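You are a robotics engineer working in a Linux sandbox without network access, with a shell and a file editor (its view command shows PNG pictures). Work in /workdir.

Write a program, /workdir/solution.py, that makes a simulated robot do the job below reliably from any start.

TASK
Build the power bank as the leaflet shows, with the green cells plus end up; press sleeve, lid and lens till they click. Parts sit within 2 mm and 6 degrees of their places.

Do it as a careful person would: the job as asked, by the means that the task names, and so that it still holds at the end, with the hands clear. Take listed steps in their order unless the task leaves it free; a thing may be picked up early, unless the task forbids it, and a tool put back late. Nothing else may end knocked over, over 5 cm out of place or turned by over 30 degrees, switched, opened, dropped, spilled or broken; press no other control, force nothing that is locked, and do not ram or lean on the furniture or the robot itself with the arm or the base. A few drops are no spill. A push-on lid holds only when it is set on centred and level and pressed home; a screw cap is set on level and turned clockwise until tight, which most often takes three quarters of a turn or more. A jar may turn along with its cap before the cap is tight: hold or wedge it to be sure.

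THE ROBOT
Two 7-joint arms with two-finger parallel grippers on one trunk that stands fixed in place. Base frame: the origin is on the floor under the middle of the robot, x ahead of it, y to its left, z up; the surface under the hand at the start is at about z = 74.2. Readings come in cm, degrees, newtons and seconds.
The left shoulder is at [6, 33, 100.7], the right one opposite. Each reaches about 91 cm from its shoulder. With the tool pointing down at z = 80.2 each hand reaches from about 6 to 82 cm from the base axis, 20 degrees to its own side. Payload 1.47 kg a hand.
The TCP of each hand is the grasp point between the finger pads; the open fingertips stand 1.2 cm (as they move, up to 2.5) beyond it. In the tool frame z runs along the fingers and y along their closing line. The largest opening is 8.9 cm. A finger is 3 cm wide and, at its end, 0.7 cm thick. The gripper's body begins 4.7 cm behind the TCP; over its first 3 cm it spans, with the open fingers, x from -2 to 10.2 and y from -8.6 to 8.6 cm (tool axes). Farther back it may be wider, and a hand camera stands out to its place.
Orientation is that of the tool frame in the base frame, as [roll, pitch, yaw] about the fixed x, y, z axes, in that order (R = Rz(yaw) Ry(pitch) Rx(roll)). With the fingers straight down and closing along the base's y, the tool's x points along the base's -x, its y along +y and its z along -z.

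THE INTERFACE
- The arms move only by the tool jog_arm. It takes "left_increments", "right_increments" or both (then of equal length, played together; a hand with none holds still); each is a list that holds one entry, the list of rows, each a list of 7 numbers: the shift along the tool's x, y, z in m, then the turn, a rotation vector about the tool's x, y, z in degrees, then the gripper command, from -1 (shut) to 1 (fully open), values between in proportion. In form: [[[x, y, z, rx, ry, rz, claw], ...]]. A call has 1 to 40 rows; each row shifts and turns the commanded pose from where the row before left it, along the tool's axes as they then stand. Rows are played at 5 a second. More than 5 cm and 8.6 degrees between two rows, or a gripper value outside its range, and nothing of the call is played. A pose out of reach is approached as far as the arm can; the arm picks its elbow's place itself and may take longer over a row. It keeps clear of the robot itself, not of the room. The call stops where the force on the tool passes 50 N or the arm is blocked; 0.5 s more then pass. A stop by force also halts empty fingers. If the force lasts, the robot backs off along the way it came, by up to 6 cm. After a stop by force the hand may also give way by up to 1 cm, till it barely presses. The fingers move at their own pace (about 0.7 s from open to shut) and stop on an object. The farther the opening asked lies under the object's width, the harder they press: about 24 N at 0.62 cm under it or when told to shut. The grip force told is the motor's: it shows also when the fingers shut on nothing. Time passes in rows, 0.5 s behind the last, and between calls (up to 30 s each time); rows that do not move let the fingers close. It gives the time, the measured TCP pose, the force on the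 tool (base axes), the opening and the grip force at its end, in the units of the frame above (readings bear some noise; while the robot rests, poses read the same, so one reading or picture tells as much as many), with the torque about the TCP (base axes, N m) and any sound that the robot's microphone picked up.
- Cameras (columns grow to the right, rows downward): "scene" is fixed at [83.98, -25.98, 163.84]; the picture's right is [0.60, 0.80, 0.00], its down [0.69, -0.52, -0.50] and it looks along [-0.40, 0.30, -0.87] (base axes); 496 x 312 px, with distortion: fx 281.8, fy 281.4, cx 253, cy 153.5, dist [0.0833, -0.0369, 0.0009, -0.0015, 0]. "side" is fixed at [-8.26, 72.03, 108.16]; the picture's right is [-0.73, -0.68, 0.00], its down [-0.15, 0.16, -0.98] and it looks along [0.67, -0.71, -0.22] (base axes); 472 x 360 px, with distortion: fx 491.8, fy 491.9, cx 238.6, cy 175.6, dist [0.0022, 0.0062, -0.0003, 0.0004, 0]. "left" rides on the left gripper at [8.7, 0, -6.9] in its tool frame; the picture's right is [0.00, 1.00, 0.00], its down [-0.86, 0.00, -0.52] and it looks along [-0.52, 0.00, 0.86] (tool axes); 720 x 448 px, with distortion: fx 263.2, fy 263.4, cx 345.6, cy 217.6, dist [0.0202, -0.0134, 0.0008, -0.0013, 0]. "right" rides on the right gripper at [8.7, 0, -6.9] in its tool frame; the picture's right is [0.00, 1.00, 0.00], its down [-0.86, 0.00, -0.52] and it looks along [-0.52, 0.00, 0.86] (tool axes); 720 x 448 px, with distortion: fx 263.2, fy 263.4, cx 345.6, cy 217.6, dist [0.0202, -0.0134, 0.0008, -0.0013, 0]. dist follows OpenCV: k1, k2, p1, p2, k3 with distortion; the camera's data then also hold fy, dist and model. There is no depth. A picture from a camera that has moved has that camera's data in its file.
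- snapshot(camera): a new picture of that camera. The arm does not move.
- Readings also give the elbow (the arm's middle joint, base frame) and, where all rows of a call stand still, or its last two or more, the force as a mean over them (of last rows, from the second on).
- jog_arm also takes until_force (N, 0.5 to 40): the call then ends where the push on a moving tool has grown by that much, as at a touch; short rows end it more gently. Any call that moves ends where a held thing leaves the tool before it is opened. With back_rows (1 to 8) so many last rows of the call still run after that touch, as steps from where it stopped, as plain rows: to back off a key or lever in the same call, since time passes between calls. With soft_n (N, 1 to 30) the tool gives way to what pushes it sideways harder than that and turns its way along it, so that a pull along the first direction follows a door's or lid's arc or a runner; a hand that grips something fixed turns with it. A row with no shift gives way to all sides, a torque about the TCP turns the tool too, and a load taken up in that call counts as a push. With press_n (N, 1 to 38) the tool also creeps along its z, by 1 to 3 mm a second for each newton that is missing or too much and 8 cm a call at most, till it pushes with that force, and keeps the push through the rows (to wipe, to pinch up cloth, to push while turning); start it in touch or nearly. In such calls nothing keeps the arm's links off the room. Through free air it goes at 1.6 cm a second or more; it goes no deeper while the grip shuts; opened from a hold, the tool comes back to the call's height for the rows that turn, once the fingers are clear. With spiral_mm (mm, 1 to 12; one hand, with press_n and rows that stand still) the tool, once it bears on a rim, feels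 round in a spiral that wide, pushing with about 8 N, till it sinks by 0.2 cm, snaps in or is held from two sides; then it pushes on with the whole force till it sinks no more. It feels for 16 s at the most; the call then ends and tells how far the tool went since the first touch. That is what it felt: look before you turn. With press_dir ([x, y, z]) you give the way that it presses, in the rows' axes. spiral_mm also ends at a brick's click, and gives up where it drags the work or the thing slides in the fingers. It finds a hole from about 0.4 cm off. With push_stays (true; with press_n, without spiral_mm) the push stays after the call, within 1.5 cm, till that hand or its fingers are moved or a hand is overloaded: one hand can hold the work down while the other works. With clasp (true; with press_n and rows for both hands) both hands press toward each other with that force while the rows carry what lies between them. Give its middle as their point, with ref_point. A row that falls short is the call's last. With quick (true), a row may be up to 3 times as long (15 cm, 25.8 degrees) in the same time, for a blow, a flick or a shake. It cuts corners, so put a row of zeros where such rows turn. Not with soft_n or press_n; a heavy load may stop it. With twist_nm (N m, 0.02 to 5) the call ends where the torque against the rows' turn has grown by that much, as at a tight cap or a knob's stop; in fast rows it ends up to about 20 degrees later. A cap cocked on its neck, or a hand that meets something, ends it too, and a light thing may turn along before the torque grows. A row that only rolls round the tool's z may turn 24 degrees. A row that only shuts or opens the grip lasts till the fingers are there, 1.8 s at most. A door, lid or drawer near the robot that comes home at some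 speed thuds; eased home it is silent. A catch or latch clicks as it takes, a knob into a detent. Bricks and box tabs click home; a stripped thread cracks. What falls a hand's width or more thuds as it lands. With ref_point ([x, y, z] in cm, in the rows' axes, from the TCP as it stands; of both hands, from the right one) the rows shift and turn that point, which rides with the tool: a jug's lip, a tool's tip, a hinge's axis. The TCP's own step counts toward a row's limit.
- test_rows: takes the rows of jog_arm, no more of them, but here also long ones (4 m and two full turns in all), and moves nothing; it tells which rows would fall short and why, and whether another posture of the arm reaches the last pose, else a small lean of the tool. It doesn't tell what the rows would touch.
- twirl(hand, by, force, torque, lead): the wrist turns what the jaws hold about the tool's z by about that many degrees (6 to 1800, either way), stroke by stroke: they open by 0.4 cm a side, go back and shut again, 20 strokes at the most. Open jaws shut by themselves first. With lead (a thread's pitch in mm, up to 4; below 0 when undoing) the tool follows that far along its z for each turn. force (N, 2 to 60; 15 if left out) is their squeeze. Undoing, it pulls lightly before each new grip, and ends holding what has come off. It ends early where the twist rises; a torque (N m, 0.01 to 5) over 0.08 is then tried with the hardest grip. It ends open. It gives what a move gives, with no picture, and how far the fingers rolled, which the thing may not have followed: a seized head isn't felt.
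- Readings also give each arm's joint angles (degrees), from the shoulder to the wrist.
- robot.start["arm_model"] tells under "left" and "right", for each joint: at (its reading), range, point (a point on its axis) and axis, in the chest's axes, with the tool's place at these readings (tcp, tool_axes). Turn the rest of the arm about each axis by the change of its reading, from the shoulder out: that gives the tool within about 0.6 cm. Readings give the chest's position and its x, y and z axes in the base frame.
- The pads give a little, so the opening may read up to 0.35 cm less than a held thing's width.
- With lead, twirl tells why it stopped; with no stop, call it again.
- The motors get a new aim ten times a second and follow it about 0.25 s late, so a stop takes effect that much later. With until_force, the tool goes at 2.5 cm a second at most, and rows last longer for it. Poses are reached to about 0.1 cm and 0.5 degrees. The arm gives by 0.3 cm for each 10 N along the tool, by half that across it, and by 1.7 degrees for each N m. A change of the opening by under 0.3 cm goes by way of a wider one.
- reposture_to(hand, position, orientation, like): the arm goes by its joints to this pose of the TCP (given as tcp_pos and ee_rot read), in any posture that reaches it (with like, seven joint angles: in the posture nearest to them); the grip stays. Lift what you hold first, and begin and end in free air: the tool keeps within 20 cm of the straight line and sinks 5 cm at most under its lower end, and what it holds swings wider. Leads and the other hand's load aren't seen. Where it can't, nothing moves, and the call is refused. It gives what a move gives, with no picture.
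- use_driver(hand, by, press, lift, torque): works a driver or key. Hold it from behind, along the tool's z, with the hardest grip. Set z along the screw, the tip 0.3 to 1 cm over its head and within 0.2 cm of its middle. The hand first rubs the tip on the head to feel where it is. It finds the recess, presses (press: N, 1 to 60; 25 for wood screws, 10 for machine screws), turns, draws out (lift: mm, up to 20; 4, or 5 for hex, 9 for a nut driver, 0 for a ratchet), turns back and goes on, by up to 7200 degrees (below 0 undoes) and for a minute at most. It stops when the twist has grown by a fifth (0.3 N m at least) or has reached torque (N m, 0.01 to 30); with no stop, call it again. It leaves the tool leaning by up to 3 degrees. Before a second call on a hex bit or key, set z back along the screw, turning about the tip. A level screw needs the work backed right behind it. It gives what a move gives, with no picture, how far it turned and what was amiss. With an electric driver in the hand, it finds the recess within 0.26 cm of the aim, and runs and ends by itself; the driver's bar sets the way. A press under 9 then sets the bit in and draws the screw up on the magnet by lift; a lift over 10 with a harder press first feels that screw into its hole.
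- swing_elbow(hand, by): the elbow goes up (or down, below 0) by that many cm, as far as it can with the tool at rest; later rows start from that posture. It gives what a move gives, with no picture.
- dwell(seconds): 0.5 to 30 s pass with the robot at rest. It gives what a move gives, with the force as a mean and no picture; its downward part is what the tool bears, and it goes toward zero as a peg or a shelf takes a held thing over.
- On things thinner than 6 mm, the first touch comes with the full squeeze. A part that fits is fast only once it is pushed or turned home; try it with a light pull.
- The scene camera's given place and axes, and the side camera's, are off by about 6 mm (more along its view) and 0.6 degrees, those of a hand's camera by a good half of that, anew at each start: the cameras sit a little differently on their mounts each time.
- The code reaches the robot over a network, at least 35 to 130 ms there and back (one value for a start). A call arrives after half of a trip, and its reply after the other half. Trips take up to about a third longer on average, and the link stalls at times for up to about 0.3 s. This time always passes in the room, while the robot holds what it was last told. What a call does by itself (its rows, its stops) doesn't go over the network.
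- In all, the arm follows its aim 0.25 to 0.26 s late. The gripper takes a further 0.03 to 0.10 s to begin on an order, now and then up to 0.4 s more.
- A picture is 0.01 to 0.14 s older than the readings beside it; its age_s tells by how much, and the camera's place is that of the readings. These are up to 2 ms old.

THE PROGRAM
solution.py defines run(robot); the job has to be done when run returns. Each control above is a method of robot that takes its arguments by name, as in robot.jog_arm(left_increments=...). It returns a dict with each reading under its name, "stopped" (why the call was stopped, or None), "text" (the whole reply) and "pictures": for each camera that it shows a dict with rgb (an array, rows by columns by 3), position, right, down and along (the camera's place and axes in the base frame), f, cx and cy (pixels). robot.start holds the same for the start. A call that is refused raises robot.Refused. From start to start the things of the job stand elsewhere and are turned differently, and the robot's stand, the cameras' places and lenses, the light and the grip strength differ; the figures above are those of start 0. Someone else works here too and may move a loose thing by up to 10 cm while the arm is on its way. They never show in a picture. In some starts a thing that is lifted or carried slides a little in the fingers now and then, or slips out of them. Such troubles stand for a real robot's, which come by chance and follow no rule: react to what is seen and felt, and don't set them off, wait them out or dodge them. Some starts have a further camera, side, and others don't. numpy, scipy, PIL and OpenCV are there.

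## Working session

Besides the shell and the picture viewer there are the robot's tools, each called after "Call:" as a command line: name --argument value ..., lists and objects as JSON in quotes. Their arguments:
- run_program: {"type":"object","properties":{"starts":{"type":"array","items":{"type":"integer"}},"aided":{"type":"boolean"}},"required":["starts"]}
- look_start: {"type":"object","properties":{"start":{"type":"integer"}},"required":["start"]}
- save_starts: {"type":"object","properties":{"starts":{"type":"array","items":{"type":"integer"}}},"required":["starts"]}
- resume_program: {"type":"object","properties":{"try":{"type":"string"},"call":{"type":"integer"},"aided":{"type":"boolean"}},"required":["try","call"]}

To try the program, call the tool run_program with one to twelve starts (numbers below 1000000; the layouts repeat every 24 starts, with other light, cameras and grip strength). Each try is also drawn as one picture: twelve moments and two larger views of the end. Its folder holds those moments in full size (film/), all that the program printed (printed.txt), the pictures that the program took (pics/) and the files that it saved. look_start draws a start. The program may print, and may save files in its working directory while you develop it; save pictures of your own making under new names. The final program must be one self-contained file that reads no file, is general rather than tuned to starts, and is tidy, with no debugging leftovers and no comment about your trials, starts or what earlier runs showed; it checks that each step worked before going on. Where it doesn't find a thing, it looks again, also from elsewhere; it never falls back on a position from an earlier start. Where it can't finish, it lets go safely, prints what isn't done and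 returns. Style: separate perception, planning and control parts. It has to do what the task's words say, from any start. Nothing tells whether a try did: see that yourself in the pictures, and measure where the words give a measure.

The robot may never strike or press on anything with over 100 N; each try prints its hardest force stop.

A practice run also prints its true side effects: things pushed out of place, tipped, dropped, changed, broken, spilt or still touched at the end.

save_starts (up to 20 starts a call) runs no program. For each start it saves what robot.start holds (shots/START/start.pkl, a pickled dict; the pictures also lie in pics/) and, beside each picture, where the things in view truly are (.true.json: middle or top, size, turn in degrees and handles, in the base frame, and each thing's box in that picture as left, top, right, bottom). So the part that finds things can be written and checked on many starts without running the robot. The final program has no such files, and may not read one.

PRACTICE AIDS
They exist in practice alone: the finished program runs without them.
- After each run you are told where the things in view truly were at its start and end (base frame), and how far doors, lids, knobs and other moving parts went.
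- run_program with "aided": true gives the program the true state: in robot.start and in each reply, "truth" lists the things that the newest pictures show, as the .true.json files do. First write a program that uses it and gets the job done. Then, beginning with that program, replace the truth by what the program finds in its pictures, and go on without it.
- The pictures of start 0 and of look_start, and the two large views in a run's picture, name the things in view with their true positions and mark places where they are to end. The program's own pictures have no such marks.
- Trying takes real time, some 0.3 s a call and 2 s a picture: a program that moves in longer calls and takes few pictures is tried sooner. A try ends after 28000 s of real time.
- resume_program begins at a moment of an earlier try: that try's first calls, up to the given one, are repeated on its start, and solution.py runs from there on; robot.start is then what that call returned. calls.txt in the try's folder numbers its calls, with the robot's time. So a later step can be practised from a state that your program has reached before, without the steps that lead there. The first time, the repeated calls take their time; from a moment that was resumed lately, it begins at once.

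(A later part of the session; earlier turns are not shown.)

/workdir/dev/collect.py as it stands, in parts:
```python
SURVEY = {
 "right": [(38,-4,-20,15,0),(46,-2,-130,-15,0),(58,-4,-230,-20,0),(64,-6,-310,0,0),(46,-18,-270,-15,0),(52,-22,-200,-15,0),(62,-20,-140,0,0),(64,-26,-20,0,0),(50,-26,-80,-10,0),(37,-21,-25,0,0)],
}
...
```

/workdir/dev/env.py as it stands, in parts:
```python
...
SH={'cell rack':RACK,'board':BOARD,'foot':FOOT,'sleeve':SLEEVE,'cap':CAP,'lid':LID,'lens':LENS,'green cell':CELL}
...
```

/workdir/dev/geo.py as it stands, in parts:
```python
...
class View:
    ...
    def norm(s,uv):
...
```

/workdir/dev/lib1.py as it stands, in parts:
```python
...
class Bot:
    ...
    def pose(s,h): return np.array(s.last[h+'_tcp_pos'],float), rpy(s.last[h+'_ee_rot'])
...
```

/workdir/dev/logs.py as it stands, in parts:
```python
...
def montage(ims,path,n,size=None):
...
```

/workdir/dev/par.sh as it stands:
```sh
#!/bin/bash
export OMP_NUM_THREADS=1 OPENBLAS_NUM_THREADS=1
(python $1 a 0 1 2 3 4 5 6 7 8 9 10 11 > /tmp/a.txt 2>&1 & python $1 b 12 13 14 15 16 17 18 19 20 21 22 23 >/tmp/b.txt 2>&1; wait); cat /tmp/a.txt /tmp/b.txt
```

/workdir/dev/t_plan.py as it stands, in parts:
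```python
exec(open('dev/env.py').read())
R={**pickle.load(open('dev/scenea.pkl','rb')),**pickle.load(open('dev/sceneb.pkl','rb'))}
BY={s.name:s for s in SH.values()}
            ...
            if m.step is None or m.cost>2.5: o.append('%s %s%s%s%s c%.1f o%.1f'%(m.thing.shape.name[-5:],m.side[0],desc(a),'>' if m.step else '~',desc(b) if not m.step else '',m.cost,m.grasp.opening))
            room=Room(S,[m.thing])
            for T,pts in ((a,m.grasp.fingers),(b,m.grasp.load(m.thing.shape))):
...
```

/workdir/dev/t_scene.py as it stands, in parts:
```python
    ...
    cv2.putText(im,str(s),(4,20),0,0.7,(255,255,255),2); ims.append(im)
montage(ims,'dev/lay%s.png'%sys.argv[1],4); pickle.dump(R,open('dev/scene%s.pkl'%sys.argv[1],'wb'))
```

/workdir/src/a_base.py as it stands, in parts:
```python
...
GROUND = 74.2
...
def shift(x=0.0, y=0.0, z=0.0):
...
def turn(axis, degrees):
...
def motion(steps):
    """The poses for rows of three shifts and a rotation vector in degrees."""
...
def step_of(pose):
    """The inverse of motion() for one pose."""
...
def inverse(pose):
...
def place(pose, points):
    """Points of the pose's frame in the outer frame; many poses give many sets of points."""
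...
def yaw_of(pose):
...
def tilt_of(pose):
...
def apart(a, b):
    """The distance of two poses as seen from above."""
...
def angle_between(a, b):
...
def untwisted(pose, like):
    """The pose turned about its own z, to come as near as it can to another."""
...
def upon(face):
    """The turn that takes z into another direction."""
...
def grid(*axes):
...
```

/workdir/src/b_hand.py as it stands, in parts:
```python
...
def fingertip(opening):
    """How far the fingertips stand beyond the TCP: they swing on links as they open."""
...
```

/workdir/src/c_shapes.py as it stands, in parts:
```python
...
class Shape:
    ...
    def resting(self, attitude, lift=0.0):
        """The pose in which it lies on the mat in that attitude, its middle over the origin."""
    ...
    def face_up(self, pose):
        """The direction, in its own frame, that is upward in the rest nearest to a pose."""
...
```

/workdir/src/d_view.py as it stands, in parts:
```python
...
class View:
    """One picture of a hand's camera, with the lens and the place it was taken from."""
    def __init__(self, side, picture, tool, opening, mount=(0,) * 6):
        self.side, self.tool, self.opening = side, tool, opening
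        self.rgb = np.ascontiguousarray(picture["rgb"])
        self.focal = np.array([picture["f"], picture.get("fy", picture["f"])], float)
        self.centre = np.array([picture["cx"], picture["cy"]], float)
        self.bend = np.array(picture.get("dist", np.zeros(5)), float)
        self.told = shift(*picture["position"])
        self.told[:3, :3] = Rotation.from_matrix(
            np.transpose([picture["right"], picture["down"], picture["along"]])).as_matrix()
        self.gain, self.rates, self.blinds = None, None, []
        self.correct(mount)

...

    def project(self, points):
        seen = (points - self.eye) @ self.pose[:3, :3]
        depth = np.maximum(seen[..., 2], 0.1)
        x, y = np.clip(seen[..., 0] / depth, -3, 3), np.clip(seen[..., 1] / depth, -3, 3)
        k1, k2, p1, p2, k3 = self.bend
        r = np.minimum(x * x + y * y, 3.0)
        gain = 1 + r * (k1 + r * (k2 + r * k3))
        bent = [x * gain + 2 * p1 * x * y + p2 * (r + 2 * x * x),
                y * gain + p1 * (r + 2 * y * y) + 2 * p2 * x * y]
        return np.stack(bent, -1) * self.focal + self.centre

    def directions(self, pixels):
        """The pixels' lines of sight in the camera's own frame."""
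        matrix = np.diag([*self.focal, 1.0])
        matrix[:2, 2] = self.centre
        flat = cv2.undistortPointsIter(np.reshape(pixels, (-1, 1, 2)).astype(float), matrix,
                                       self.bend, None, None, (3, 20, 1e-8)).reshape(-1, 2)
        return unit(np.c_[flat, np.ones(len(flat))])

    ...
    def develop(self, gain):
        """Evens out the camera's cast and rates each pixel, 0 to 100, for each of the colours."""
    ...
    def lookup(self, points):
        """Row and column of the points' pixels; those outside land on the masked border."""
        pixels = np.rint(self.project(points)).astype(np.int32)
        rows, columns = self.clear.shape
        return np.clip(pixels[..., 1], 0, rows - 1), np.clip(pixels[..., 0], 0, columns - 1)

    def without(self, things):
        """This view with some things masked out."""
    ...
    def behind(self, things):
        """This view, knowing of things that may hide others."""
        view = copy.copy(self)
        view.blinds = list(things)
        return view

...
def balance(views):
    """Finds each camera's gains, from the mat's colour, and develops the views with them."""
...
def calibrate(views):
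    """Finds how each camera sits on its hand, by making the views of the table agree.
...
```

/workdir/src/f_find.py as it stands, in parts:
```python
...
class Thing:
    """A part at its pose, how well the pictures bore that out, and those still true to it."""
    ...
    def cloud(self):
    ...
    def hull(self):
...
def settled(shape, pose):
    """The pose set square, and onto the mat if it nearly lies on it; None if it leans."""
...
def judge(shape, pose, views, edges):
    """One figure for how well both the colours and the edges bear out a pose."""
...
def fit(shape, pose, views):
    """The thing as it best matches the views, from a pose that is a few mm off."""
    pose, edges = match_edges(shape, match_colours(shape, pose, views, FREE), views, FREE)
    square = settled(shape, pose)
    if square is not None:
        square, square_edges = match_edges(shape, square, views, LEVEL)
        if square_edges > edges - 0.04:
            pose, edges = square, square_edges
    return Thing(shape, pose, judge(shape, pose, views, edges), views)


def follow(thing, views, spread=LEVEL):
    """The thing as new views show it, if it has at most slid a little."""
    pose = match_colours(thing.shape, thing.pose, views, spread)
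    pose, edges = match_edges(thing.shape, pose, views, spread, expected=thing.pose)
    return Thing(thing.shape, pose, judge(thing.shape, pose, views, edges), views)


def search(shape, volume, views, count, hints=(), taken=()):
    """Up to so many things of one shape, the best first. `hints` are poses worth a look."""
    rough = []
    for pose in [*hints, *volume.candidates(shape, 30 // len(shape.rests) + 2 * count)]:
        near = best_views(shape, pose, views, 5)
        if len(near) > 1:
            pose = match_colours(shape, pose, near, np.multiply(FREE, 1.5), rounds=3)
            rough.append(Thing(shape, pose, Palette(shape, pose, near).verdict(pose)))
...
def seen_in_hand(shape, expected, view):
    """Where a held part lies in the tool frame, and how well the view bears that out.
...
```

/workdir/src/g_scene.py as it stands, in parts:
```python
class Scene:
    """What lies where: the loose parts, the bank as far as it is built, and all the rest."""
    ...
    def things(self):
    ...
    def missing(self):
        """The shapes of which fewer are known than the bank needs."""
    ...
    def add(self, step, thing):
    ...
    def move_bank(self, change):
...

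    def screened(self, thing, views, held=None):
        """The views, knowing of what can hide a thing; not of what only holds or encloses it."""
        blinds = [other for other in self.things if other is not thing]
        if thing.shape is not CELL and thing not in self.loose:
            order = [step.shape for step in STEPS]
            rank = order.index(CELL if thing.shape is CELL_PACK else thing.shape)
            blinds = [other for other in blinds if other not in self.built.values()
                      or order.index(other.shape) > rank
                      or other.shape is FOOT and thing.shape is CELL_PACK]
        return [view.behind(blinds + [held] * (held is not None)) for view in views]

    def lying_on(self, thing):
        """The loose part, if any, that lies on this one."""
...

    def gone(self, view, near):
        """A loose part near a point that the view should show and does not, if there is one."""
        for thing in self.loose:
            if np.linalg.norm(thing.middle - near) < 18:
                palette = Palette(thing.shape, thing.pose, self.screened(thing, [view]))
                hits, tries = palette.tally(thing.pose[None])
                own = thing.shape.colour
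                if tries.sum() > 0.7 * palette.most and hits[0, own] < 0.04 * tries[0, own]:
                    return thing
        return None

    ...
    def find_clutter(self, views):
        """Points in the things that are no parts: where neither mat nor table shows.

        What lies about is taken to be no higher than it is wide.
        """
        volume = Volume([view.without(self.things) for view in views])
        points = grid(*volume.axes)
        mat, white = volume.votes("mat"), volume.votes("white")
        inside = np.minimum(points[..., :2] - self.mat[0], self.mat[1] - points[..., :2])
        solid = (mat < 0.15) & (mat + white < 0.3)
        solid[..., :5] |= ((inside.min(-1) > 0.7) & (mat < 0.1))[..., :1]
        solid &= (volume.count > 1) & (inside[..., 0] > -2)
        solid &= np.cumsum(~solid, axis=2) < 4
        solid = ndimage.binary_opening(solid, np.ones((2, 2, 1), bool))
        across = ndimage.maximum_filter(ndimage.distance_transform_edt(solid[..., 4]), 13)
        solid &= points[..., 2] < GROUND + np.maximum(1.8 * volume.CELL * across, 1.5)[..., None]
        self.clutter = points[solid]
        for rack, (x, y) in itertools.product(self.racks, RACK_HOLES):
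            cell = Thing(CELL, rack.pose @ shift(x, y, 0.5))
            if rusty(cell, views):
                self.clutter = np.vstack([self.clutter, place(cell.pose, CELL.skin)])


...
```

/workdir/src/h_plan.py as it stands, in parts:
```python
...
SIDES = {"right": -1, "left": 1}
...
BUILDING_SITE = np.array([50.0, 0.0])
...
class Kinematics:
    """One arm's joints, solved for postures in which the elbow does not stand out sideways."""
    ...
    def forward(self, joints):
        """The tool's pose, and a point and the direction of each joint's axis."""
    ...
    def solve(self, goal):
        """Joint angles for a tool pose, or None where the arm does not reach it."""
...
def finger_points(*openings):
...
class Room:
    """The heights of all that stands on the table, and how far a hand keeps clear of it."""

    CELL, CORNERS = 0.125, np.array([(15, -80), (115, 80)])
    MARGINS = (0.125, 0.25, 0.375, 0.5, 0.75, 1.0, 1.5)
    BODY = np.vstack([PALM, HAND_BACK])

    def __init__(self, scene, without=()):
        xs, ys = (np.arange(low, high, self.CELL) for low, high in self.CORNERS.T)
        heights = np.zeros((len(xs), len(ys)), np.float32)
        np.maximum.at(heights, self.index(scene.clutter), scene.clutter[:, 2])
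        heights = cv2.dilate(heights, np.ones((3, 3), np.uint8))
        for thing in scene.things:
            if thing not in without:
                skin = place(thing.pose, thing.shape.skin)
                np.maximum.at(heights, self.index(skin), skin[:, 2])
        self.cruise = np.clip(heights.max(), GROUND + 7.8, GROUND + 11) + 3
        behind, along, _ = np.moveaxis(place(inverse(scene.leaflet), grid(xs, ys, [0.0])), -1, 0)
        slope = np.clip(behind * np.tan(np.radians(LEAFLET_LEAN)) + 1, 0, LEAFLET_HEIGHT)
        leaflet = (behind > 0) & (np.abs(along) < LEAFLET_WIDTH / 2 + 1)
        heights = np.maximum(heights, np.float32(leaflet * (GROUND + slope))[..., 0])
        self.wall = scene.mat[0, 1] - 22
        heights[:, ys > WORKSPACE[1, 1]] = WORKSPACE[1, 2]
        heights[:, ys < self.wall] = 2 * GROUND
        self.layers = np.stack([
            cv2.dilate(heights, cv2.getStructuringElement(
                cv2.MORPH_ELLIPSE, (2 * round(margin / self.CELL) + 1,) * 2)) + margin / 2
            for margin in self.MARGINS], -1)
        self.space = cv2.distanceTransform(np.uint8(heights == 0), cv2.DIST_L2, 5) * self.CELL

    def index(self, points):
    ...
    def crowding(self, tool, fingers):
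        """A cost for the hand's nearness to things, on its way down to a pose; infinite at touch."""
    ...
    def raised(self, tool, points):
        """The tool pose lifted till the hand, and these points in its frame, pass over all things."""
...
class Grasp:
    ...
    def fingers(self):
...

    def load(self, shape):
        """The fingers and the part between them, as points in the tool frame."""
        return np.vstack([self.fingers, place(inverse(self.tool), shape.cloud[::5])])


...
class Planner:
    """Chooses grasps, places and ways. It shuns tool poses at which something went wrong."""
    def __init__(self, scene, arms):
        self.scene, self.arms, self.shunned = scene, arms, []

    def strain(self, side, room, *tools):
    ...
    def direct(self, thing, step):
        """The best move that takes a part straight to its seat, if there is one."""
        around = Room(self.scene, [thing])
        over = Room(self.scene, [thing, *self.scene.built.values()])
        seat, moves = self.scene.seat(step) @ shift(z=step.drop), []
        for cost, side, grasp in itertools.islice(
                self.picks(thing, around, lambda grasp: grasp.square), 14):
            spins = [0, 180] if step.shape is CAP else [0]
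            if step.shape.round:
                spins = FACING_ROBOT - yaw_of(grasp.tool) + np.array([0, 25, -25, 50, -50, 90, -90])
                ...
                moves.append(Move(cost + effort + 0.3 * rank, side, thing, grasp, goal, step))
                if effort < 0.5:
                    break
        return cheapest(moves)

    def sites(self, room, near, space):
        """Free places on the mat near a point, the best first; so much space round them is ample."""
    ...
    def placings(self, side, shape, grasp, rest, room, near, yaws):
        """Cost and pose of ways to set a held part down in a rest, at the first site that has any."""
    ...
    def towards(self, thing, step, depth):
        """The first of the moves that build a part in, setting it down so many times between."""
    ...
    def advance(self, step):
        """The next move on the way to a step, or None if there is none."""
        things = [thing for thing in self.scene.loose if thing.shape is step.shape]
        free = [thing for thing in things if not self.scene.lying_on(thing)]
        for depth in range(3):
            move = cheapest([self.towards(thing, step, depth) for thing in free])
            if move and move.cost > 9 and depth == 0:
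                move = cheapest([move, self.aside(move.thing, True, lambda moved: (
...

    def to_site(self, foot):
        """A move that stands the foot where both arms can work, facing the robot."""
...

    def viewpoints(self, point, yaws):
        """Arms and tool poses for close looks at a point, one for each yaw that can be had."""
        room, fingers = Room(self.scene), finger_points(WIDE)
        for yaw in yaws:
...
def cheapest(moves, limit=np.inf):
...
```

```bash
cd /workdir; (dev/par.sh dev/t_scene.py > /tmp/scene.txt 2>&1; dev/par.sh dev/t_plan.py > /tmp/plan.txt 2>&1; touch /tmp/done1) > /dev/null 2>&1 &
sleep 25; mkdir -p /workdir/new; cd /workdir/new
cat > i_control.py <<'E'


# ======================================================================================
# Control
# ======================================================================================


class Trouble(Exception):
    """Something is not as it should be; the table needs a new look."""


@dataclass
class Load:
    """The part in a hand, its pose in the tool frame, and the width that the grip read."""
    thing: Thing
    grasp: Grasp
    pose: np.ndarray
    width: float

    @property
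    def points(self):
        return np.vstack([self.grasp.fingers, place(self.pose, self.thing.shape.cloud[::5])])


class Arm:
    """One arm with its hand and camera. Each call renews its readings and checks its load."""

    def __init__(self, robot, side):
        self.robot, self.side = robot, side
        self.claw, self.load, self.clicked = 1.0, None, False
        self.mount, self.gain = np.zeros(6), None
        self.read(robot.start)

    def read(self, reply):
        position, angles, joints, self.opening, force = (
            reply[f"{self.side}_{name}"]
            for name in ("tcp_pos", "ee_rot", "joint angles", "gripper_width", "force"))
        self.pose = shift(*position)
        self.pose[:3, :3] = Rotation.from_euler("xyz", angles, degrees=True).as_matrix()
        self.joints, self.force = np.array(joints, float), np.array(force, float)

    @property
    def held(self):
        """Where the part in the hand is."""
        return self.pose @ self.load.pose

    def call(self, control, **arguments):
        """Works one of the robot's controls. Returns whether that was stopped."""
        try:
            reply = getattr(self.robot, control)(**arguments)
        except self.robot.Refused as refusal:
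            raise Trouble(f"{control} was refused: {refusal}") from refusal
        self.read(reply)
        self.clicked |= any("heard" in line and ("snap" in line or "click" in line)
                            for line in reply["text"].splitlines())
        if self.load and self.opening < self.load.width - 0.35:
            lost, self.load = self.load.thing, None
            raise Trouble(f"the {lost.shape.name} has left the fingers")
        return bool(reply["stopped"])

    def jog(self, steps, **options):
        rows = [[*map(float, step[:3] / 100), *map(float, step[3:]), self.claw] for step in steps]
        return any(self.call("jog_arm", **{self.side + "_increments": [rows[k:k + 40]]}, **options)
                   for k in range(0, len(rows), 40))

    def glide(self, goal, stride=3.0, **options):
        """Goes straight to a tool pose in rows of a given length. Returns whether it was stopped."""
        whole = step_of(inverse(self.pose) @ goal)
        count = int(max(np.linalg.norm(whole[:3]) / stride, np.linalg.norm(whole[3:]) / 6)) + 1
        poses = motion(np.linspace(0, 1, count + 1)[:, None] * whole)
        return self.jog([step_of(inverse(a) @ b) for a, b in zip(poses, poses[1:])], **options)

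    def go(self, goal, stride=3.0):
        """Goes straight to a tool pose where nothing should be in the way."""
        if self.glide(goal, stride) or np.linalg.norm(self.pose[:3, 3] - goal[:3, 3]) > 1:
            raise Trouble("the hand did not get where it was sent")

    def level_with(self, goal):
        """A tool pose, moved to the height at which the hand is."""
        return shift(z=self.pose[2, 3] - goal[2, 3]) @ goal

    def align(self, goal, point, tolerance):
        """Brings a point of the tool frame over where it lies in a goal pose, keeping the height."""
        for round_ in range(4):
            miss = (place(goal, point) - place(self.pose, point)) * [1, 1, 0]
            askew = round_ == 0 and angle_between(goal, self.pose) > 0.4
            if not askew and np.linalg.norm(miss) < tolerance:
                return
            self.glide(self.level_with(goal) if askew else shift(*miss) @ self.pose, 1.0)

    def sink(self, depth, stride, touch):
        """Goes down by so much, or until the push has grown by `touch`. Returns whether it has."""
        return depth > 0.02 and self.glide(shift(z=-depth) @ self.pose, stride, until_force=touch)

    def fly(self, goal, joints):
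        """Goes by the joints to a tool pose in free air."""
        angles = Rotation.from_matrix(goal[:3, :3]).as_euler("xyz", degrees=True)
        if self.call("reposture_to", hand=self.side, position=goal[:3, 3].tolist(),
                     orientation=angles.tolist(), like=joints.tolist()):
            raise Trouble("the arm was stopped on its way")

    def open(self, opening):
        self.load, claw = None, float(np.clip(2 * opening / WIDE - 1, -1, 1))
        if claw != self.claw or abs(self.opening - opening) > 0.3:
            self.claw = claw
            self.jog(np.zeros((2, 6)))

    def shut(self):
        self.claw = -1.0
        self.jog(np.zeros((3, 6)))

    def look(self):
        picture = self.robot.snapshot(camera=self.side)["pictures"][self.side]
        view = View(self.side, picture, self.pose, self.opening, self.mount)
        if self.gain is not None:
            view.develop(self.gain)
        return view
E
cat > j_task.py <<'E'


class Builder:
    """Carries out the planner's moves, looking before and after each of them."""

    def __init__(self, robot):
        chest = shift(*robot.start["chest position"])
        chest[:3, :3] = np.transpose(robot.start["chest axes"])
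        self.arms = {side: Arm(robot, side) for side in SIDES}
        self.scene = Scene()
        self.planner = Planner(self.scene, {side: Kinematics(robot.start["arm_model"][side], chest)
                                            for side in SIDES})

    # Getting about

    def room(self, arm):
        if self.scene.mat is not None:
            return Room(self.scene, [arm.load.thing] if arm.load else [])
        return None

    def points(self, arm):
        return arm.load.points if arm.load else finger_points(round(arm.opening, 1))

    def rise(self, arm, stride=3.0):
        """Lifts the hand straight up, clear of all things."""
        room = self.room(arm)
        goal = room.raised(arm.pose, self.points(arm)) if room else arm.pose
        if goal[2, 3] > arm.pose[2, 3] + 0.3:
            arm.glide(goal, stride)

    def travel(self, arm, goal):
        """Takes a hand over the table to a tool pose; the other hand gets out of the way first."""
        for other in self.arms.values():
            park = PARKS[other.side]
            if other is not arm and np.linalg.norm(other.pose[:3, 3] - park[:3, 3]) > 2:
                self.fly(other, park)
        self.fly(arm, goal)

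    def fly(self, arm, goal):
        self.rise(arm)
        route = self.planner.route(arm.side, arm.joints, goal, self.room(arm), self.points(arm))
        if not route:
            raise Trouble("a place is out of the arm's reach")
        for joints in route[:-1]:
            arm.fly(self.planner.arms[arm.side].forward(joints)[0], joints)
        arm.fly(goal, route[-1])

    # Looking

    def tour(self, viewpoints):
        """Pictures from those of the given tool poses that can be reached."""
        views = []
        for side, tool in sorted(viewpoints, key=lambda viewpoint: SIDES[viewpoint[0]]):
            try:
                self.rise(self.arms[side])
                self.arms[side].open(WIDE)
                self.travel(self.arms[side], tool)
                views.append(self.arms[side].look())
            except Trouble as trouble:
                print(f"Leaving out a view: {trouble}.")
        return views

    def survey(self):
        """Looks the table over, and again from near by at what is missing or in doubt."""
        views = self.tour(SURVEY)
        if self.scene.mat is None:
            gains, mounts = balance(views), calibrate(views)
            for side in gains:
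                self.arms[side].gain, self.arms[side].mount = gains[side], mounts[side]
        self.scene.read(views)
        spots = [(thing.middle, yaw_of(thing.pose @ ON_END) + np.array([90, -90, 0, 180]))
                 for thing in self.scene.doubtful]
        if self.scene.missing():
            low, high = self.scene.mat
            spots += [(point, (40, -140)) for point in grid(
                np.linspace(low[0] + 2, high[0], 3), np.linspace(low[1] - 4, high[1] + 8, 5),
                [GROUND]).reshape(-1, 3)]
        if spots:
            self.scene.read(views + self.tour(
                [viewpoint for spot in spots for viewpoint in self.planner.viewpoints(*spot)]))

    def check_around(self, view, point, apart_from=None):
        gone = self.scene.gone(view, point, apart_from)
        if gone:
            raise Trouble(f"the {gone.shape.name} is no longer where it was")

    def find_again(self, thing, views):
        """Measures a loose part anew in some fresh views."""
        seen = remeasure(thing, self.scene.screened(thing, views))
        if seen.quality < 0.45:
            raise Trouble(f"the {thing.shape.name} does not show where it should be")
        thing.pose = seen.pose

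    def find_in_hand(self, arm, view):
        """Measures how the part lies in the fingers. Returns it as a thing."""
        load = arm.load
        load.pose, quality = seen_in_hand(load.thing.shape, load.pose, view)
        if quality < 0.35:
            raise Trouble(f"the {load.thing.shape.name} does not show in the fingers as it should")
        return Thing(load.thing.shape, arm.held)

    def find_bank(self, step, views):
        """Measures the part that guides a step, and moves the whole bank with it."""
        guide = self.scene.guide(step)
        seen = follow(guide, self.scene.screened(guide, views))
        if seen.quality < 0.4:
            raise Trouble("the bank does not show where it should be")
        self.scene.move_bank(seen.pose @ inverse(guide.pose))

    # Handling

    def take(self, arm, move):
        """Comes down on a part, measuring it on the way, grips it and lifts it."""
        thing, grasp, room = move.thing, move.grasp, Room(self.scene, [move.thing])
        self.rise(arm)
        arm.open(grasp.opening)
        tool, views = thing.pose @ grasp.tool, []
        if tool[2, 2] > -0.9:
            views = self.tour(itertools.islice(self.planner.viewpoints(
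                thing.middle, yaw_of(tool) + np.array([180, 90, -90, 0])), 1))
            arm.open(grasp.opening)
        self.travel(arm, room.raised(tool, grasp.fingers))
        views.append(arm.look())
        self.check_around(views[0], thing.middle)
        self.find_again(thing, views)
        tool = thing.pose @ grasp.tool
        depth = thing.hull[:, 2].max() + 1.0 - place(tool, grasp.fingers)[:, 2].min()
        arm.align(tool, np.zeros(3), 0.15)
        if arm.sink(arm.pose[2, 3] - tool[2, 3] - depth, 0.5, 5):
            raise Trouble(f"something is in the way to the {thing.shape.name}")
        self.find_again(thing, views + [arm.look()])
        tool = thing.pose @ grasp.tool
        arm.align(tool, fingertip(grasp.width) * Z, 0.05)
        arm.sink(arm.pose[2, 3] - tool[2, 3], 0.25, 4)
        if arm.pose[2, 3] > tool[2, 3] + 0.3:
            raise Trouble(f"the fingers did not get down round the {thing.shape.name}")
        arm.shut()
        if abs(arm.opening - grasp.width + 0.1) > 0.3:
            raise Trouble(f"the fingers did not close on the {thing.shape.name} as they should")
        arm.load = Load(thing, grasp, centred(inverse(arm.pose) @ thing.pose, grasp), arm.opening)
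        self.rise(arm, 1.5)

    def let_go(self, arm):
        thing, opening = arm.load.thing, arm.load.grasp.opening
        thing.pose, thing.views = arm.held, []
        arm.open(opening)
        self.rise(arm, 1.5)

    def set_down(self, arm, goal):
        """Stands the part in the hand on the mat."""
        load = arm.load
        self.travel(arm, self.room(arm).raised(goal @ inverse(load.pose), load.points))
        view = arm.look()
        self.check_around(view.without([self.find_in_hand(arm, view)]), goal[:3, 3], load.thing)
        self.lower_onto_mat(arm, goal)
        self.find_again(load.thing, [arm.look()])

    def lower_onto_mat(self, arm, goal):
        tool = goal @ inverse(arm.load.pose)
        arm.align(tool, arm.load.pose[:3, 3], 0.15)
        if arm.sink(arm.pose[2, 3] - tool[2, 3] - 0.8, 0.5, 5):
            raise Trouble(f"something is in the way of the {arm.load.thing.shape.name}")
        arm.sink(1.6, 0.1, 2.5)
        thing = arm.load.thing
        self.let_go(arm)
        thing.pose = shift(z=GROUND - thing.hull[:, 2].min()) @ thing.pose

    def tool_for(self, arm, step, height):
        """The tool pose that holds the part so high over its seat, turned as little as need be."""
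        seats = [self.scene.seat(step) @ turn(Z, spin) for spin in (0, 180)[:1 + (step.shape is CAP)]]
        seat = min(seats, key=lambda pose: angle_between(pose, arm.held))
        seat = untwisted(seat, arm.held) if step.shape.round else seat
        return shift(z=height) @ seat @ inverse(arm.load.pose)

    def height(self, arm, step):
        return arm.held[2, 3] - self.scene.seat(step)[2, 3]

    def aim(self, arm, step):
        """Measures the bank and the part in the hand from two places, ending close over the bank."""
        top = max(thing.hull[:, 2].max() for thing in self.scene.built.values())
        hover = top + 0.9 - self.scene.seat(step)[2, 3]
        views = []
        for height, back in ((hover + 1.5, 6.5), (hover, 0)):
            tool = self.tool_for(arm, step, height) @ shift(-back)
            if back and self.planner.crowded(self.room(arm), tool, arm.load.points):
                tool = self.room(arm).raised(tool, arm.load.points)
            arm.go(arm.level_with(tool) if tool[2, 3] < arm.pose[2, 3] else
                   shift(z=tool[2, 3] - arm.pose[2, 3]) @ arm.pose)
            arm.go(tool)
            view = arm.look()
            views.append(view.behind([self.find_in_hand(arm, view)]))
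            self.find_bank(step, views)

    def enter(self, arm, step):
        """Lowers the part into its place. Returns whether it has got there."""
        point = arm.load.pose[:3, 3]
        arm.align(self.tool_for(arm, step, 0), point, 0.05)
        if arm.sink(self.height(arm, step) - step.entry - 0.35, 0.3, 4):
            return False
        arm.align(self.tool_for(arm, step, 0), point, 0.03)
        arm.clicked = False
        if step.drop:
            arm.sink(self.height(arm, step) - step.drop, 0.1, 3)
            return self.height(arm, step) < step.drop + 0.3
        arm.sink(self.height(arm, step) + 0.4, 0.1 if step.entry < 1 else 0.15, 3)
        if step.clicks and not arm.clicked and self.height(arm, step) < 0.45:
            arm.sink(self.height(arm, step) + 0.8, 0.08, step.force)
        return arm.clicked or not step.clicks and self.height(arm, step) < 0.15

    def build_in(self, arm, move):
        """Takes the part in the hand to its seat, presses it home and checks that it sits there."""
        step, load = move.step, arm.load
        self.travel(arm, self.room(arm).raised(move.goal @ inverse(load.pose), load.points))
        for _ in range(3):
            self.aim(arm, step)
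            if self.enter(arm, step):
                break
            arm.glide(shift(z=2) @ arm.pose, 0.5)
            self.rise(arm, 1.5)
        else:
            raise Trouble(f"the {step.shape.name} does not go into its place")
        self.let_go(arm)
        load.thing.pose = shift(z=self.scene.seat(step)[2, 3] - load.thing.pose[2, 3]) @ load.thing.pose
        self.scene.add(step, load.thing)
        seen = follow(load.thing, self.scene.screened(load.thing, [arm.look()]))
        if seen.quality < 0.4:
            del self.scene.built[step]
            raise Trouble(f"the {step.shape.name} does not show in its place")
        load.thing.pose = seen.pose

    def carry_out(self, move):
        arm = self.arms[move.side]
        tool = move.thing.pose @ move.grasp.tool
        try:
            self.take(arm, move)
        except Trouble:
            self.planner.shunned.append((move.side, tool))
            raise
        if move.step:
            self.build_in(arm, move)
        else:
            self.set_down(arm, move.goal)

    def empty_hands(self):
        """Sets down whatever a hand holds, at a free place, and lifts the hands clear."""
        for arm in self.arms.values():
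            if arm.load:
                goal = self.planner.refuge(arm.side, arm.load.thing, arm.load.pose, arm.held)
                self.travel(arm, self.room(arm).raised(goal @ inverse(arm.load.pose), arm.load.points))
                self.lower_onto_mat(arm, goal)
            elif arm.claw == -1:
                arm.open(arm.opening + 0.8)
            self.rise(arm)

    # The job

    def place_foot(self):
        foot = next(thing for thing in self.scene.loose if thing.shape is FOOT)
        move = self.planner.to_site(foot)
        if move:
            self.carry_out(move)
        if tilt_of(foot.pose) > 5:
            raise Trouble("the foot does not stand")
        self.scene.add(STEPS[0], foot)

    def work(self):
        """Does the steps that are still open, in their order."""
        for step in STEPS:
            for _ in range(6):
                if step in self.scene.built:
                    break
                if not any(thing.shape is step.shape for thing in self.scene.loose):
                    raise Trouble(f"the {step.shape.name} is not to be found")
                if step.shape is FOOT:
                    self.place_foot()
                    continue
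                move = self.planner.advance(step)
                if move is None:
                    raise Trouble(f"there is no way to take the {step.shape.name}")
                self.carry_out(move)
            if step not in self.scene.built:
                raise Trouble(f"the {step.shape.name} was moved about in vain")

    def build(self):
        for _ in range(1):
            try:
                self.empty_hands()
                self.survey()
                self.work()
                break
            except Trouble as trouble:
                print(f"Trouble: {trouble}.")
        self.empty_hands()
        for side, arm in self.arms.items():
            self.fly(arm, PARKS[side])
        left = [step.shape.name for step in STEPS if step not in self.scene.built]
        print("Not built in: " + ", ".join(left) + "." if left else "The power bank is built.")


def run(robot):
    Builder(robot).build()
E
echo ok
```

```text
ok
```

```bash
for i in $(seq 56); do [ -f /tmp/done1 ] && break; sleep 10; done; cat /tmp/scene.txt | grep -v '\[\] \[\]'; cat /tmp/a.txt /tmp/b.txt | cut -c1-200 | tail -30
```

```text
0 91s [] [] doubt ['lens'] leaf [-0.3  0.2]
1 50s [] [] doubt [] leaf [-0.1  0.3]
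2 98s [] [] doubt ['green cell'] leaf [-0.2 -0.1]
3 86s [] [] doubt ['green cell'] leaf [-0.1  0.1]
4 84s [] [] doubt ['green cell'] leaf [-0.1  0.5]
5 92s [] ['green cell 0.75 [ 0.06 -0.13 -0.13] y0 t6'] doubt ['board', 'green cell'] leaf [-0.2  0.3]
12 93s [] ['board 0.81 [-0.03 -0.11 -0.04] y-0 t-6'] doubt ['board'] leaf [-0.1 -0.1]
13 45s [] [] doubt [] leaf [-0.1  0.4]
14 91s [] [] doubt ['board'] leaf [-0.1  0.4]
15 38s [] [] doubt [] leaf [-0.1  0.1]
16 76s [] [] doubt ['board'] leaf [-0.2  0.5]
17 83s [] [] doubt ['green cell'] leaf [-0.1  0.2]
18 93s [] ['lid 0.95 [-0.01 -0.14 -0.21] y-0 t0'] doubt ['sleeve'] leaf [0.1 0.1]
```

```bash
cd /workdir; python - <<'E'
def sub(f,a,b,c=1):
    s=open(f).read(); assert a in s,(f,a); open(f,'w').write(s.replace(a,b,c))
s=open('src/d_view.py').read()
a=s.index('    def project(self'); b=s.index('    def directions')
s=s[:a]+'''    def project(self, points, precision=np.float64):
        back = inverse(self.pose).astype(precision)
        seen = back[:3, :3] @ points.reshape(-1, 3).T.astype(precision) + back[:3, 3:]
        x, y = flat = np.clip(seen[:2] / np.maximum(seen[2], 0.1), -3, 3)
        k1, k2, p1, p2, k3 = self.bend
        r = np.minimum(x * x + y * y, 3.0)
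        flat = flat * (1 + r * (k1 + r * (k2 + r * k3)) + 2 * p2 * x + 2 * p1 * y)
        flat += np.array([[p2], [p1]], precision) * r
        flat = flat * self.focal.astype(precision)[:, None] + self.centre.astype(precision)[:, None]
        return flat.T.reshape(points.shape[:-1] + (2,))

'''+s[b:]
s=s.replace('self.bend = np.array(picture.get("dist", np.zeros(5)), float)','self.bend = [float(value) for value in picture.get("dist", [0] * 5)]')
s=s.replace('''                                       self.bend, None''','''                                       np.array(self.bend), None''')
s=s.replace('pixels = np.rint(self.project(points)).astype(np.int32)','pixels = np.rint(self.project(points, np.float32)).astype(np.int32)')
s=s.replace('view.blinds = list(things)','view.blinds = self.blinds + [copy.copy(thing) for thing in things]')
open('src/d_view.py','w').write(s)
sub('src/f_find.py','''    return Thing(shape, pose, judge(shape, pose, views, edges), views)


def follow''','''    return Thing(shape, pose, judge(shape, pose, views, edges), views)


def remeasure(thing, views):
    """The thing as fresh views show it. Unless it has slid, its earlier views still count."""
    seen = follow(thing, views)
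    if seen.quality < 0.6:
        seen = max(seen, follow(follow(thing, views, np.multiply(LEVEL, (3, 3, 1, 1, 1, 2))), views),
                   key=lambda found: found.quality)
    plain = settled(thing.shape, thing.pose) is not None and \\
        abs(thing.hull[:, 2].min() - GROUND) < 0.05 and abs(thing.pose[2, 2] % 1) < 1e-3
    if not plain and thing.views and np.linalg.norm(seen.middle - thing.middle) < 0.5:
        seen = fit(thing.shape, thing.pose, views + thing.views[:4])
    return replace(seen, pose=untwisted(seen.pose, thing.pose)) if thing.shape.round else seen


def follow''')
sub('src/f_find.py','''    plain = settled(thing.shape, thing.pose) is not None and \\
        abs(thing.hull[:, 2].min() - GROUND) < 0.05 and abs(thing.pose[2, 2] % 1) < 1e-3
''','''    plain = abs(thing.hull[:, 2].min() - GROUND) < 0.08 and \\
        thing.shape.face_up(thing.pose) @ thing.pose[2, :3] > np.cos(np.radians(1))
''')
sub('src/g_scene.py','''    def gone(self, view, near):
        """A loose part near a point that the view should show and does not, if there is one."""
        for thing in self.loose:
            if np.linalg.norm(thing.middle - near) < 18:''','''    def gone(self, view, near, held=None):
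        """A loose part near a point that the view should show and does not, if there is one."""
        for thing in self.loose:
            if thing is not held and np.linalg.norm(thing.middle - near) < 18:''')
sub('src/g_scene.py','def screened(self, thing, views, held=None):','def screened(self, thing, views):')
sub('src/g_scene.py','view.behind(blinds + [held] * (held is not None))','view.behind(blinds)')
sub('src/h_plan.py','''    def load(self, shape):''','''    def squared(self, in_hand):
        """A part's pose in the tool frame once the pads have closed on it."""
        return motion(step_of(in_hand @ self.tool) * [1, 0, 1, 0, 1, 0]) @ inverse(self.tool)

    def load(self, shape):''')
sub('src/h_plan.py','''    def viewpoints(self''','''    def refuge(self, side, thing, grasp, pose):
        """Where a hand can get rid of a part that it holds at some pose."""
        room, lying = Room(self.scene, [thing]), inverse(upon(thing.shape.face_up(pose)))
        for attitude in (UPRIGHT, lying):
            rest = thing.shape.resting(attitude)
            yaws = yaw_of(pose @ inverse(rest)) + np.arange(0, 360, 30)
            for _, goal in self.placings(side, thing.shape, grasp, rest, room,
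                                         BUILDING_SITE + [0, 12 * SIDES[side]], yaws):
                return goal
        return thing.pose

    def overlook(self, side, room, tool, points):
        """A tool pose high over another, drawn back so that the camera sees past a held part."""
        for back in (6.5, 4.5, 2.5):
            pose = room.raised(tool @ shift(-back), points)
            if room.crowding(pose, points) < 1 and self.arms[side].solve(pose) is not None:
                return pose
        return room.raised(tool, points)

    def viewpoints(self''')
sub('new/j_task.py','centred(inverse(arm.pose) @ thing.pose, grasp)','grasp.squared(inverse(arm.pose) @ thing.pose)')
s=open('new/j_task.py').read()
a=s.index('    def aim(self'); b=s.index('    def enter(')
s=s[:a]+'''    def aim(self, arm, step, tool):
        """Measures the bank and the part in the hand from two places, ending close over the bank."""
        self.travel(arm, self.planner.overlook(arm.side, self.room(arm), tool, arm.load.points))
        view = arm.look()
        views = [view.behind([self.find_in_hand(arm, view)])]
        self.find_bank(step, views)
        top = max(thing.hull[:, 2].max() for thing in self.scene.built.values())
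        tool = self.tool_for(arm, step, top + 0.9 - self.scene.seat(step)[2, 3])
        arm.go(arm.level_with(tool))
        arm.go(tool, 1.5)
        view = arm.look()
        self.find_bank(step, views + [view.behind([self.find_in_hand(arm, view)])])

'''+s[b:]
s=s.replace('''        self.travel(arm, self.room(arm).raised(move.goal @ inverse(load.pose), load.points))
        for _ in range(3):
            self.aim(arm, step)''','''        for _ in range(3):
            self.aim(arm, step, move.goal @ inverse(load.pose))''')
s=s.replace('goal = self.planner.refuge(arm.side, arm.load.thing, arm.load.pose, arm.held)','''grasp = replace(arm.load.grasp, tool=inverse(arm.load.pose))
                goal = self.planner.refuge(arm.side, arm.load.thing, grasp, arm.held)''')
open('new/j_task.py','w').write(s)
E
for i in $(seq 56); do [ -f /tmp/done1 ] && break; sleep 10; done; cat /tmp/scene.txt | grep -v '\[\] \[\]'; cat /tmp/a.txt /tmp/b.txt | cut -c1-900
```

```text
5 92s [] ['green cell 0.75 [ 0.06 -0.13 -0.13] y0 t6'] doubt ['board', 'green cell'] leaf [-0.2  0.3]
6 86s [] ['green cell 0.85 [-0.03 -0.01 -0.22] y0 t4'] doubt ['green cell'] leaf [-0.3  0.3]
12 93s [] ['board 0.81 [-0.03 -0.11 -0.04] y-0 t-6'] doubt ['board'] leaf [-0.1 -0.1]
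18 93s [] ['lid 0.95 [-0.01 -0.14 -0.21] y-0 t0'] doubt ['sleeve'] leaf [0.1 0.1]
21 40s [] ['board 0.75 [-0.01 -0.03 -0.24] y-1 t-4'] doubt [] leaf [-0. -0.]
22 78s [] ['lens 0.86 [ 0.04 -0.05  0.26] y0 t0'] doubt ['green cell', 'green cell'] leaf [ 0.  -0.3]
0 35s/7 v2 foot l(39,12 y81 t0)~(39,6 y-90 t0) c0.0 o6.1
1 32s/7 v0 foot r(58,-8 y-61 t0)~(53,-10 y-90 t0) c0.0 o6.1; NONE board
Traceback (most recent call last):
  File "/workdir/dev/t_plan.py", line 14, in <module>
    m=P.to_site([t for t in S.loose if t.shape is FOOT][0]) if step.shape is FOOT else P.advance(step)
                                                                                       ~~~~~~~~~^^^^^^
  File "<string>", line 1547, in advance
  File "<string>", line 1538, in towards
  File "<string>", line 1485, in direct
  File "<string>", line 1462, in picks
  File "<string>", line 1394, in grasps
TypeError: can't multiply sequence by non-int of type 'numpy.bool'
12 36s/7 v1 foot r(54,-4 y-4 t0)~(52,-3 y-90 t0) c0.0 o6.1
13 28s/6 v2 foot l(49,3 y-98 t0)~(50,6 y-90 t0) c0.0 o6.1
14 44s/9 v3 foot r(54,-4 y-29 t0)~(45,-15 y-90 t0) c0.0 o6.1;  cell l(53,15 y135 t0)> c2.6 o3.1;  cell l(68,1 y26 t0)> c4.4 o3.1
15 50s/8 v1 foot r(70,-23 y-75 t0)~(53,-7 y-90 t0) c0.0 o6.1;  cell l(78,37 y127 t12)~(50,25 y30 t12) c1.4 o3.1;  cell l(76,1 y118 t25)~(50,25 y-60 t25) c1.9 o3.1; board r(46,4 y-90 t0)> c3.0 o1.6
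16 45s/10 v2 foot l(47,6 y169 t0)~(44,4 y90 t0) c0.0 o6.1;  cell r(71,-1 y67 t12)~(47,-12 y-105 t12) c0.8 o3.1
Traceback (most recent call last):
  File "/workdir/dev/t_plan.py", line 14, in <module>
    m=P.to_site([t for t in S.loose if t.shape is FOOT][0]) if step.shape is FOOT else P.advance(step)
                                                                                       ~~~~~~~~~^^^^^^
  File "<string>", line 1547, in advance
  File "<string>", line 1538, in towards
  File "<string>", line 1485, in direct
  File "<string>", line 1462, in picks
  File "<string>", line 1394, in grasps
TypeError: can't multiply sequence by non-int of type 'numpy.bool'
```

```bash
cd /workdir; python - <<'E'
def sub(f,a,b,c=1):
    s=open(f).read(); assert a in s,(f,a); open(f,'w').write(s.replace(a,b,c))
sub('src/g_scene.py','solid[..., :5] |= ((inside.min(-1) > 0.7) & (mat < 0.1))[..., :1]','solid[..., :5] |= ((inside.min(-1) > 0.7) & (mat < 0.1) & (volume.count > 1))[..., :1]')
f='src/h_plan.py'
sub(f,'np.array([(15, -80), (115, 80)])','np.array([(22, -70), (104, 62)])')
sub(f,'''        behind, along, _ = np.moveaxis(place(inverse(scene.leaflet), grid(xs, ys, [0.0])), -1, 0)
''','''        behind, along = (np.add.outer(xs * row[0], ys * row[1] + row[3], dtype=np.float32)
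                         for row in inverse(scene.leaflet)[:2])
''')
sub(f,'np.float32(leaflet * (GROUND + slope))[..., 0])','np.float32(leaflet * (GROUND + slope)))')
sub(f,'''        self.scene, self.arms, self.shunned = scene, arms, []
''','''        self.scene, self.arms, self.shunned, self.rooms = scene, arms, [], {}

    def room(self, *without):
        """The room as it is without some things; the latest few are kept."""
        key = (self.scene.clutter.tobytes(),
               *(thing.pose.round(1).tobytes() for thing in self.scene.things if thing not in without))
        room = self.rooms.pop(key, None) or Room(self.scene, without)
        self.rooms = dict([*self.rooms.items(), (key, room)][-4:])
        return room
''')
s=open(f).read()
s=s.replace('Room(self.scene, [thing, *self.scene.built.values()])','self.room(thing, *self.scene.built.values())').replace('Room(self.scene, [thing])','self.room(thing)').replace('Room(self.scene), finger','self.room(), finger')
s=s.replace('''                if effort < 0.5:
                    break
        return cheapest(moves)''','''                if effort < 0.5:
                    break
            if cheapest(moves, max(cost, 0.5) + 0.3) and len(moves) > 1 or cheapest(moves, 0.5):
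                break
        return cheapest(moves)''')
s=s.replace('''        free = [thing for thing in things if not self.scene.lying_on(thing)]
        for depth in range(3):
            move = cheapest([self.towards(thing, step, depth) for thing in free])
''','''        free = sorted((thing for thing in things if not self.scene.lying_on(thing)),
                      key=lambda thing: apart(thing.pose, self.scene.foot.pose))
        for depth in range(3):
            move = None
            for thing in free:
                move = cheapest([move], 1.5) or cheapest([move, self.towards(thing, step, depth)])
''')
s=s.replace('''            if cheapest(moves, max(cost, 0.5) + 0.3) and len(moves) > 1 or cheapest(moves, 0.5):
                break''','''            if cheapest(moves, 0.8):
                break''')
open(f,'w').write(s)
s=open('new/j_task.py').read()
s=s.replace('''            return Room(self.scene, [arm.load.thing] if arm.load else [])''','''            return self.planner.room(arm.load and arm.load.thing)''').replace('Room(self.scene, [move.thing])','self.planner.room(move.thing)')
open('new/j_task.py','w').write(s)
E
cat > dev/t_clut.py <<'E'
exec(open('dev/env.py').read())
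f='dev/scene%s.pkl'%sys.argv[1]; R=pickle.load(open(f,'rb')); BY={s.name:s for s in SH.values()}; ims=[]
for s in map(int,sys.argv[2:]):
    V,T=views(s); S=Scene(); S.mat,_,th,S.leaflet=R[s]; tt=[Thing(BY[n],p,q) for n,p,q in th]; S.racks,S.loose=tt[:1],tt[1:]
    S.find_clutter(V[:20]); R[s]=(S.mat,S.clutter,th,S.leaflet)
    H=np.zeros((260,450)); pts=S.clutter
    np.maximum.at(H,(np.clip((92-pts[:,0])*4,0,259).astype(int),np.clip((58-pts[:,1])*4,0,449).astype(int)),pts[:,2]-74)
    im=cv2.applyColorMap(np.uint8(np.clip(cv2.dilate(H,np.ones((2,2)))*28,0,255)),cv2.COLORMAP_TURBO)[:,:,::-1].copy()
    for t in S.things: cv2.polylines(im,[cv2.convexHull(np.int32(np.c_[(58-t.hull[:,1])*4,(92-t.hull[:,0])*4]))],True,(255,255,255),1)
    l=place(S.leaflet,[[0,21,0],[0,-21,0]]); cv2.polylines(im,[np.int32(np.c_[(58-l[:,1])*4,(92-l[:,0])*4])],True,(255,255,0),1)
    cv2.putText(im,str(s),(4,20),0,0.7,(255,255,255),2); ims.append(im)
montage(ims,'dev/lay%s.png'%sys.argv[1],4); pickle.dump(R,open(f,'wb'))
E
sed -i 's/room=Room(S,\[m.thing\])/room=P.room(m.thing)/' dev/t_plan.py
dev/par.sh dev/t_clut.py; timeout 380 dev/par.sh dev/t_plan.py >/dev/null; cat /tmp/a.txt /tmp/b.txt | sed 's/ o[36].1//g; s/foot [lr]([^)]*)/foot/'
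```

```text
0 8s/1 v2 foot~(39,6 y-90 t0) c0.0
1 21s/6 v0 foot~(53,-10 y-90 t0) c0.0
2 7s/1 v2 foot~(44,-3 y-90 t0) c0.0;  cell l(76,16 y12 t35)~(40,11 y-97 t35) c3.6;  cell l(40,10 y83 t35)~(40,14 y83 t55) c3.6
3 38s/9 v1 foot~(55,-7 y-90 t0) c1.1;  cell l(78,14 y161 t12)~(57,9 y15 t12) c1.6;  cell r(76,-5 y-157 t12)~(63,-15 y45 t12) c2.2;  cell l(63,41 y-160 t0)~(56,8 y12 t0) c0.0;  cell l(55,8 y12 t35)~(59,10 y42 t55) c3.0; lid r(76,-12 y-168 t12)~(49,5 y90 t12) c3.6 o8.9
4 4s/1 v0 foot~(39,9 y-90 t0) c0.0; NONE green cell
5 6s/1 v2 foot~(49,-1 y-90 t0) c0.0;  cell l(72,15 y-177 t49)~(49,12 y151 t55) c6.0;  cell r(52,11 y-29 t45)~(61,-3 y-59 t45) c8.0; leeve l(73,6 y26 t12)~(49,13 y0 t12) c1.0 o6.7
6 3s/0 v0 foot~(44,0 y-90 t0) c0.0; NONE green cell
7 7s/2 v1 foot~(44,6 y-90 t0) c0.0
8 9s/2 v2 foot~(50,8 y-90 t0) c0.0;  cell l(72,44 y92 t0)~(42,18 y177 t0) c0.0;  cell l(41,18 y-3 t35)~(44,20 y87 t55) c4.9; board l(51,-4 y15 t21)~(43,21 y30 t0) c1.2 o1.6; lid l(72,6 y155 t12)~(63,5 y90 t12) c2.8 o8.9
9 17s/5 v0 foot~(46,-8 y90 t0) c0.0;  cell l(73,12 y109 t0)> c3.7;  cell l(59,34 y60 t45)~(47,23 y-146 t45) c3.9
10 3s/0 v0 foot~(49,-0 y-90 t0) c0.0
11 11s/2 v1 foot~(59,-9 y-90 t0) c0.0; leeve r(77,-39 y107 t24)~(45,-12 y-180 t25) c1.8 o6.7
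12 10s/3 v0 foot~(52,-3 y-90 t0) c0.0
13 7s/1 v2 foot~(50,6 y-90 t0) c0.0
14 33s/8 v3 foot~(45,-15 y-90 t0) c0.0;  cell l(53,15 y135 t0)> c2.6;  cell l(68,1 y26 t0)> c4.4
15 25s/8 v1 foot~(53,-7 y-90 t0) c0.0;  cell l(78,37 y127 t12)~(50,25 y30 t12) c1.4;  cell l(76,1 y118 t25)~(50,25 y-60 t25) c1.9
16 15s/4 v2 foot~(44,4 y90 t0) c0.0;  cell r(71,-1 y67 t12)~(47,-12 y-105 t12) c0.8
17 16s/3 v0 foot~(57,-4 y-90 t0) c0.0;  cell l(39,16 y-6 t35)~(63,14 y61 t55) c5.2; cap l(69,1 y167 t0)> c2.5; lid r(74,-8 y-100 t12)~(57,-18 y60 t12) c1.8 o6.8
18 22s/5 v3 foot~(54,-5 y-90 t0) c0.8;  cell l(76,16 y116 t12)~(54,12 y-90 t12) c0.8;  cell l(78,0 y143 t25)~(54,12 y15 t25) c2.5; board r(66,-19 y115 t0)~(65,-6 y-180 t0) c0.0 o1.6; leeve r(81,-28 y-167 t25)~(54,-19 y90 t25) c3.9 o8.9
19 8s/1 v1 foot~(55,0 y-90 t0) c0.0
20 7s/1 v2 foot~(44,-7 y-90 t0) c0.0; lid r(73,-24 y-180 t25)~(56,-12 y120 t25) c4.2 o8.9
21 15s/3 v4 foot~(50,-7 y-90 t0) c0.0;  cell l(81,9 y6 t25)~(50,18 y-165 t25) c1.9; lens l(69,1 y148 t0)> c3.2 o3.7
22 7s/2 v2 foot~(44,-6 y-90 t0) c0.0;  cell l(70,36 y98 t45)~(44,22 y-62 t45) c4.8; NONE green cell
23 12s/2 v1 foot~(49,16 y-90 t0) c0.0;  cell l(81,13 y-157 t25)~(59,9 y75 t25) c1.9;  cell l(72,43 y86 t12)~(58,8 y-157 t12) c4.4 o2.5;  cell l(57,8 y23 t35)~(60,11 y53 t55) c7.5; leeve l(74,9 y173 t12)~(54,3 y-180 t12) c0.8 o6.7
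```

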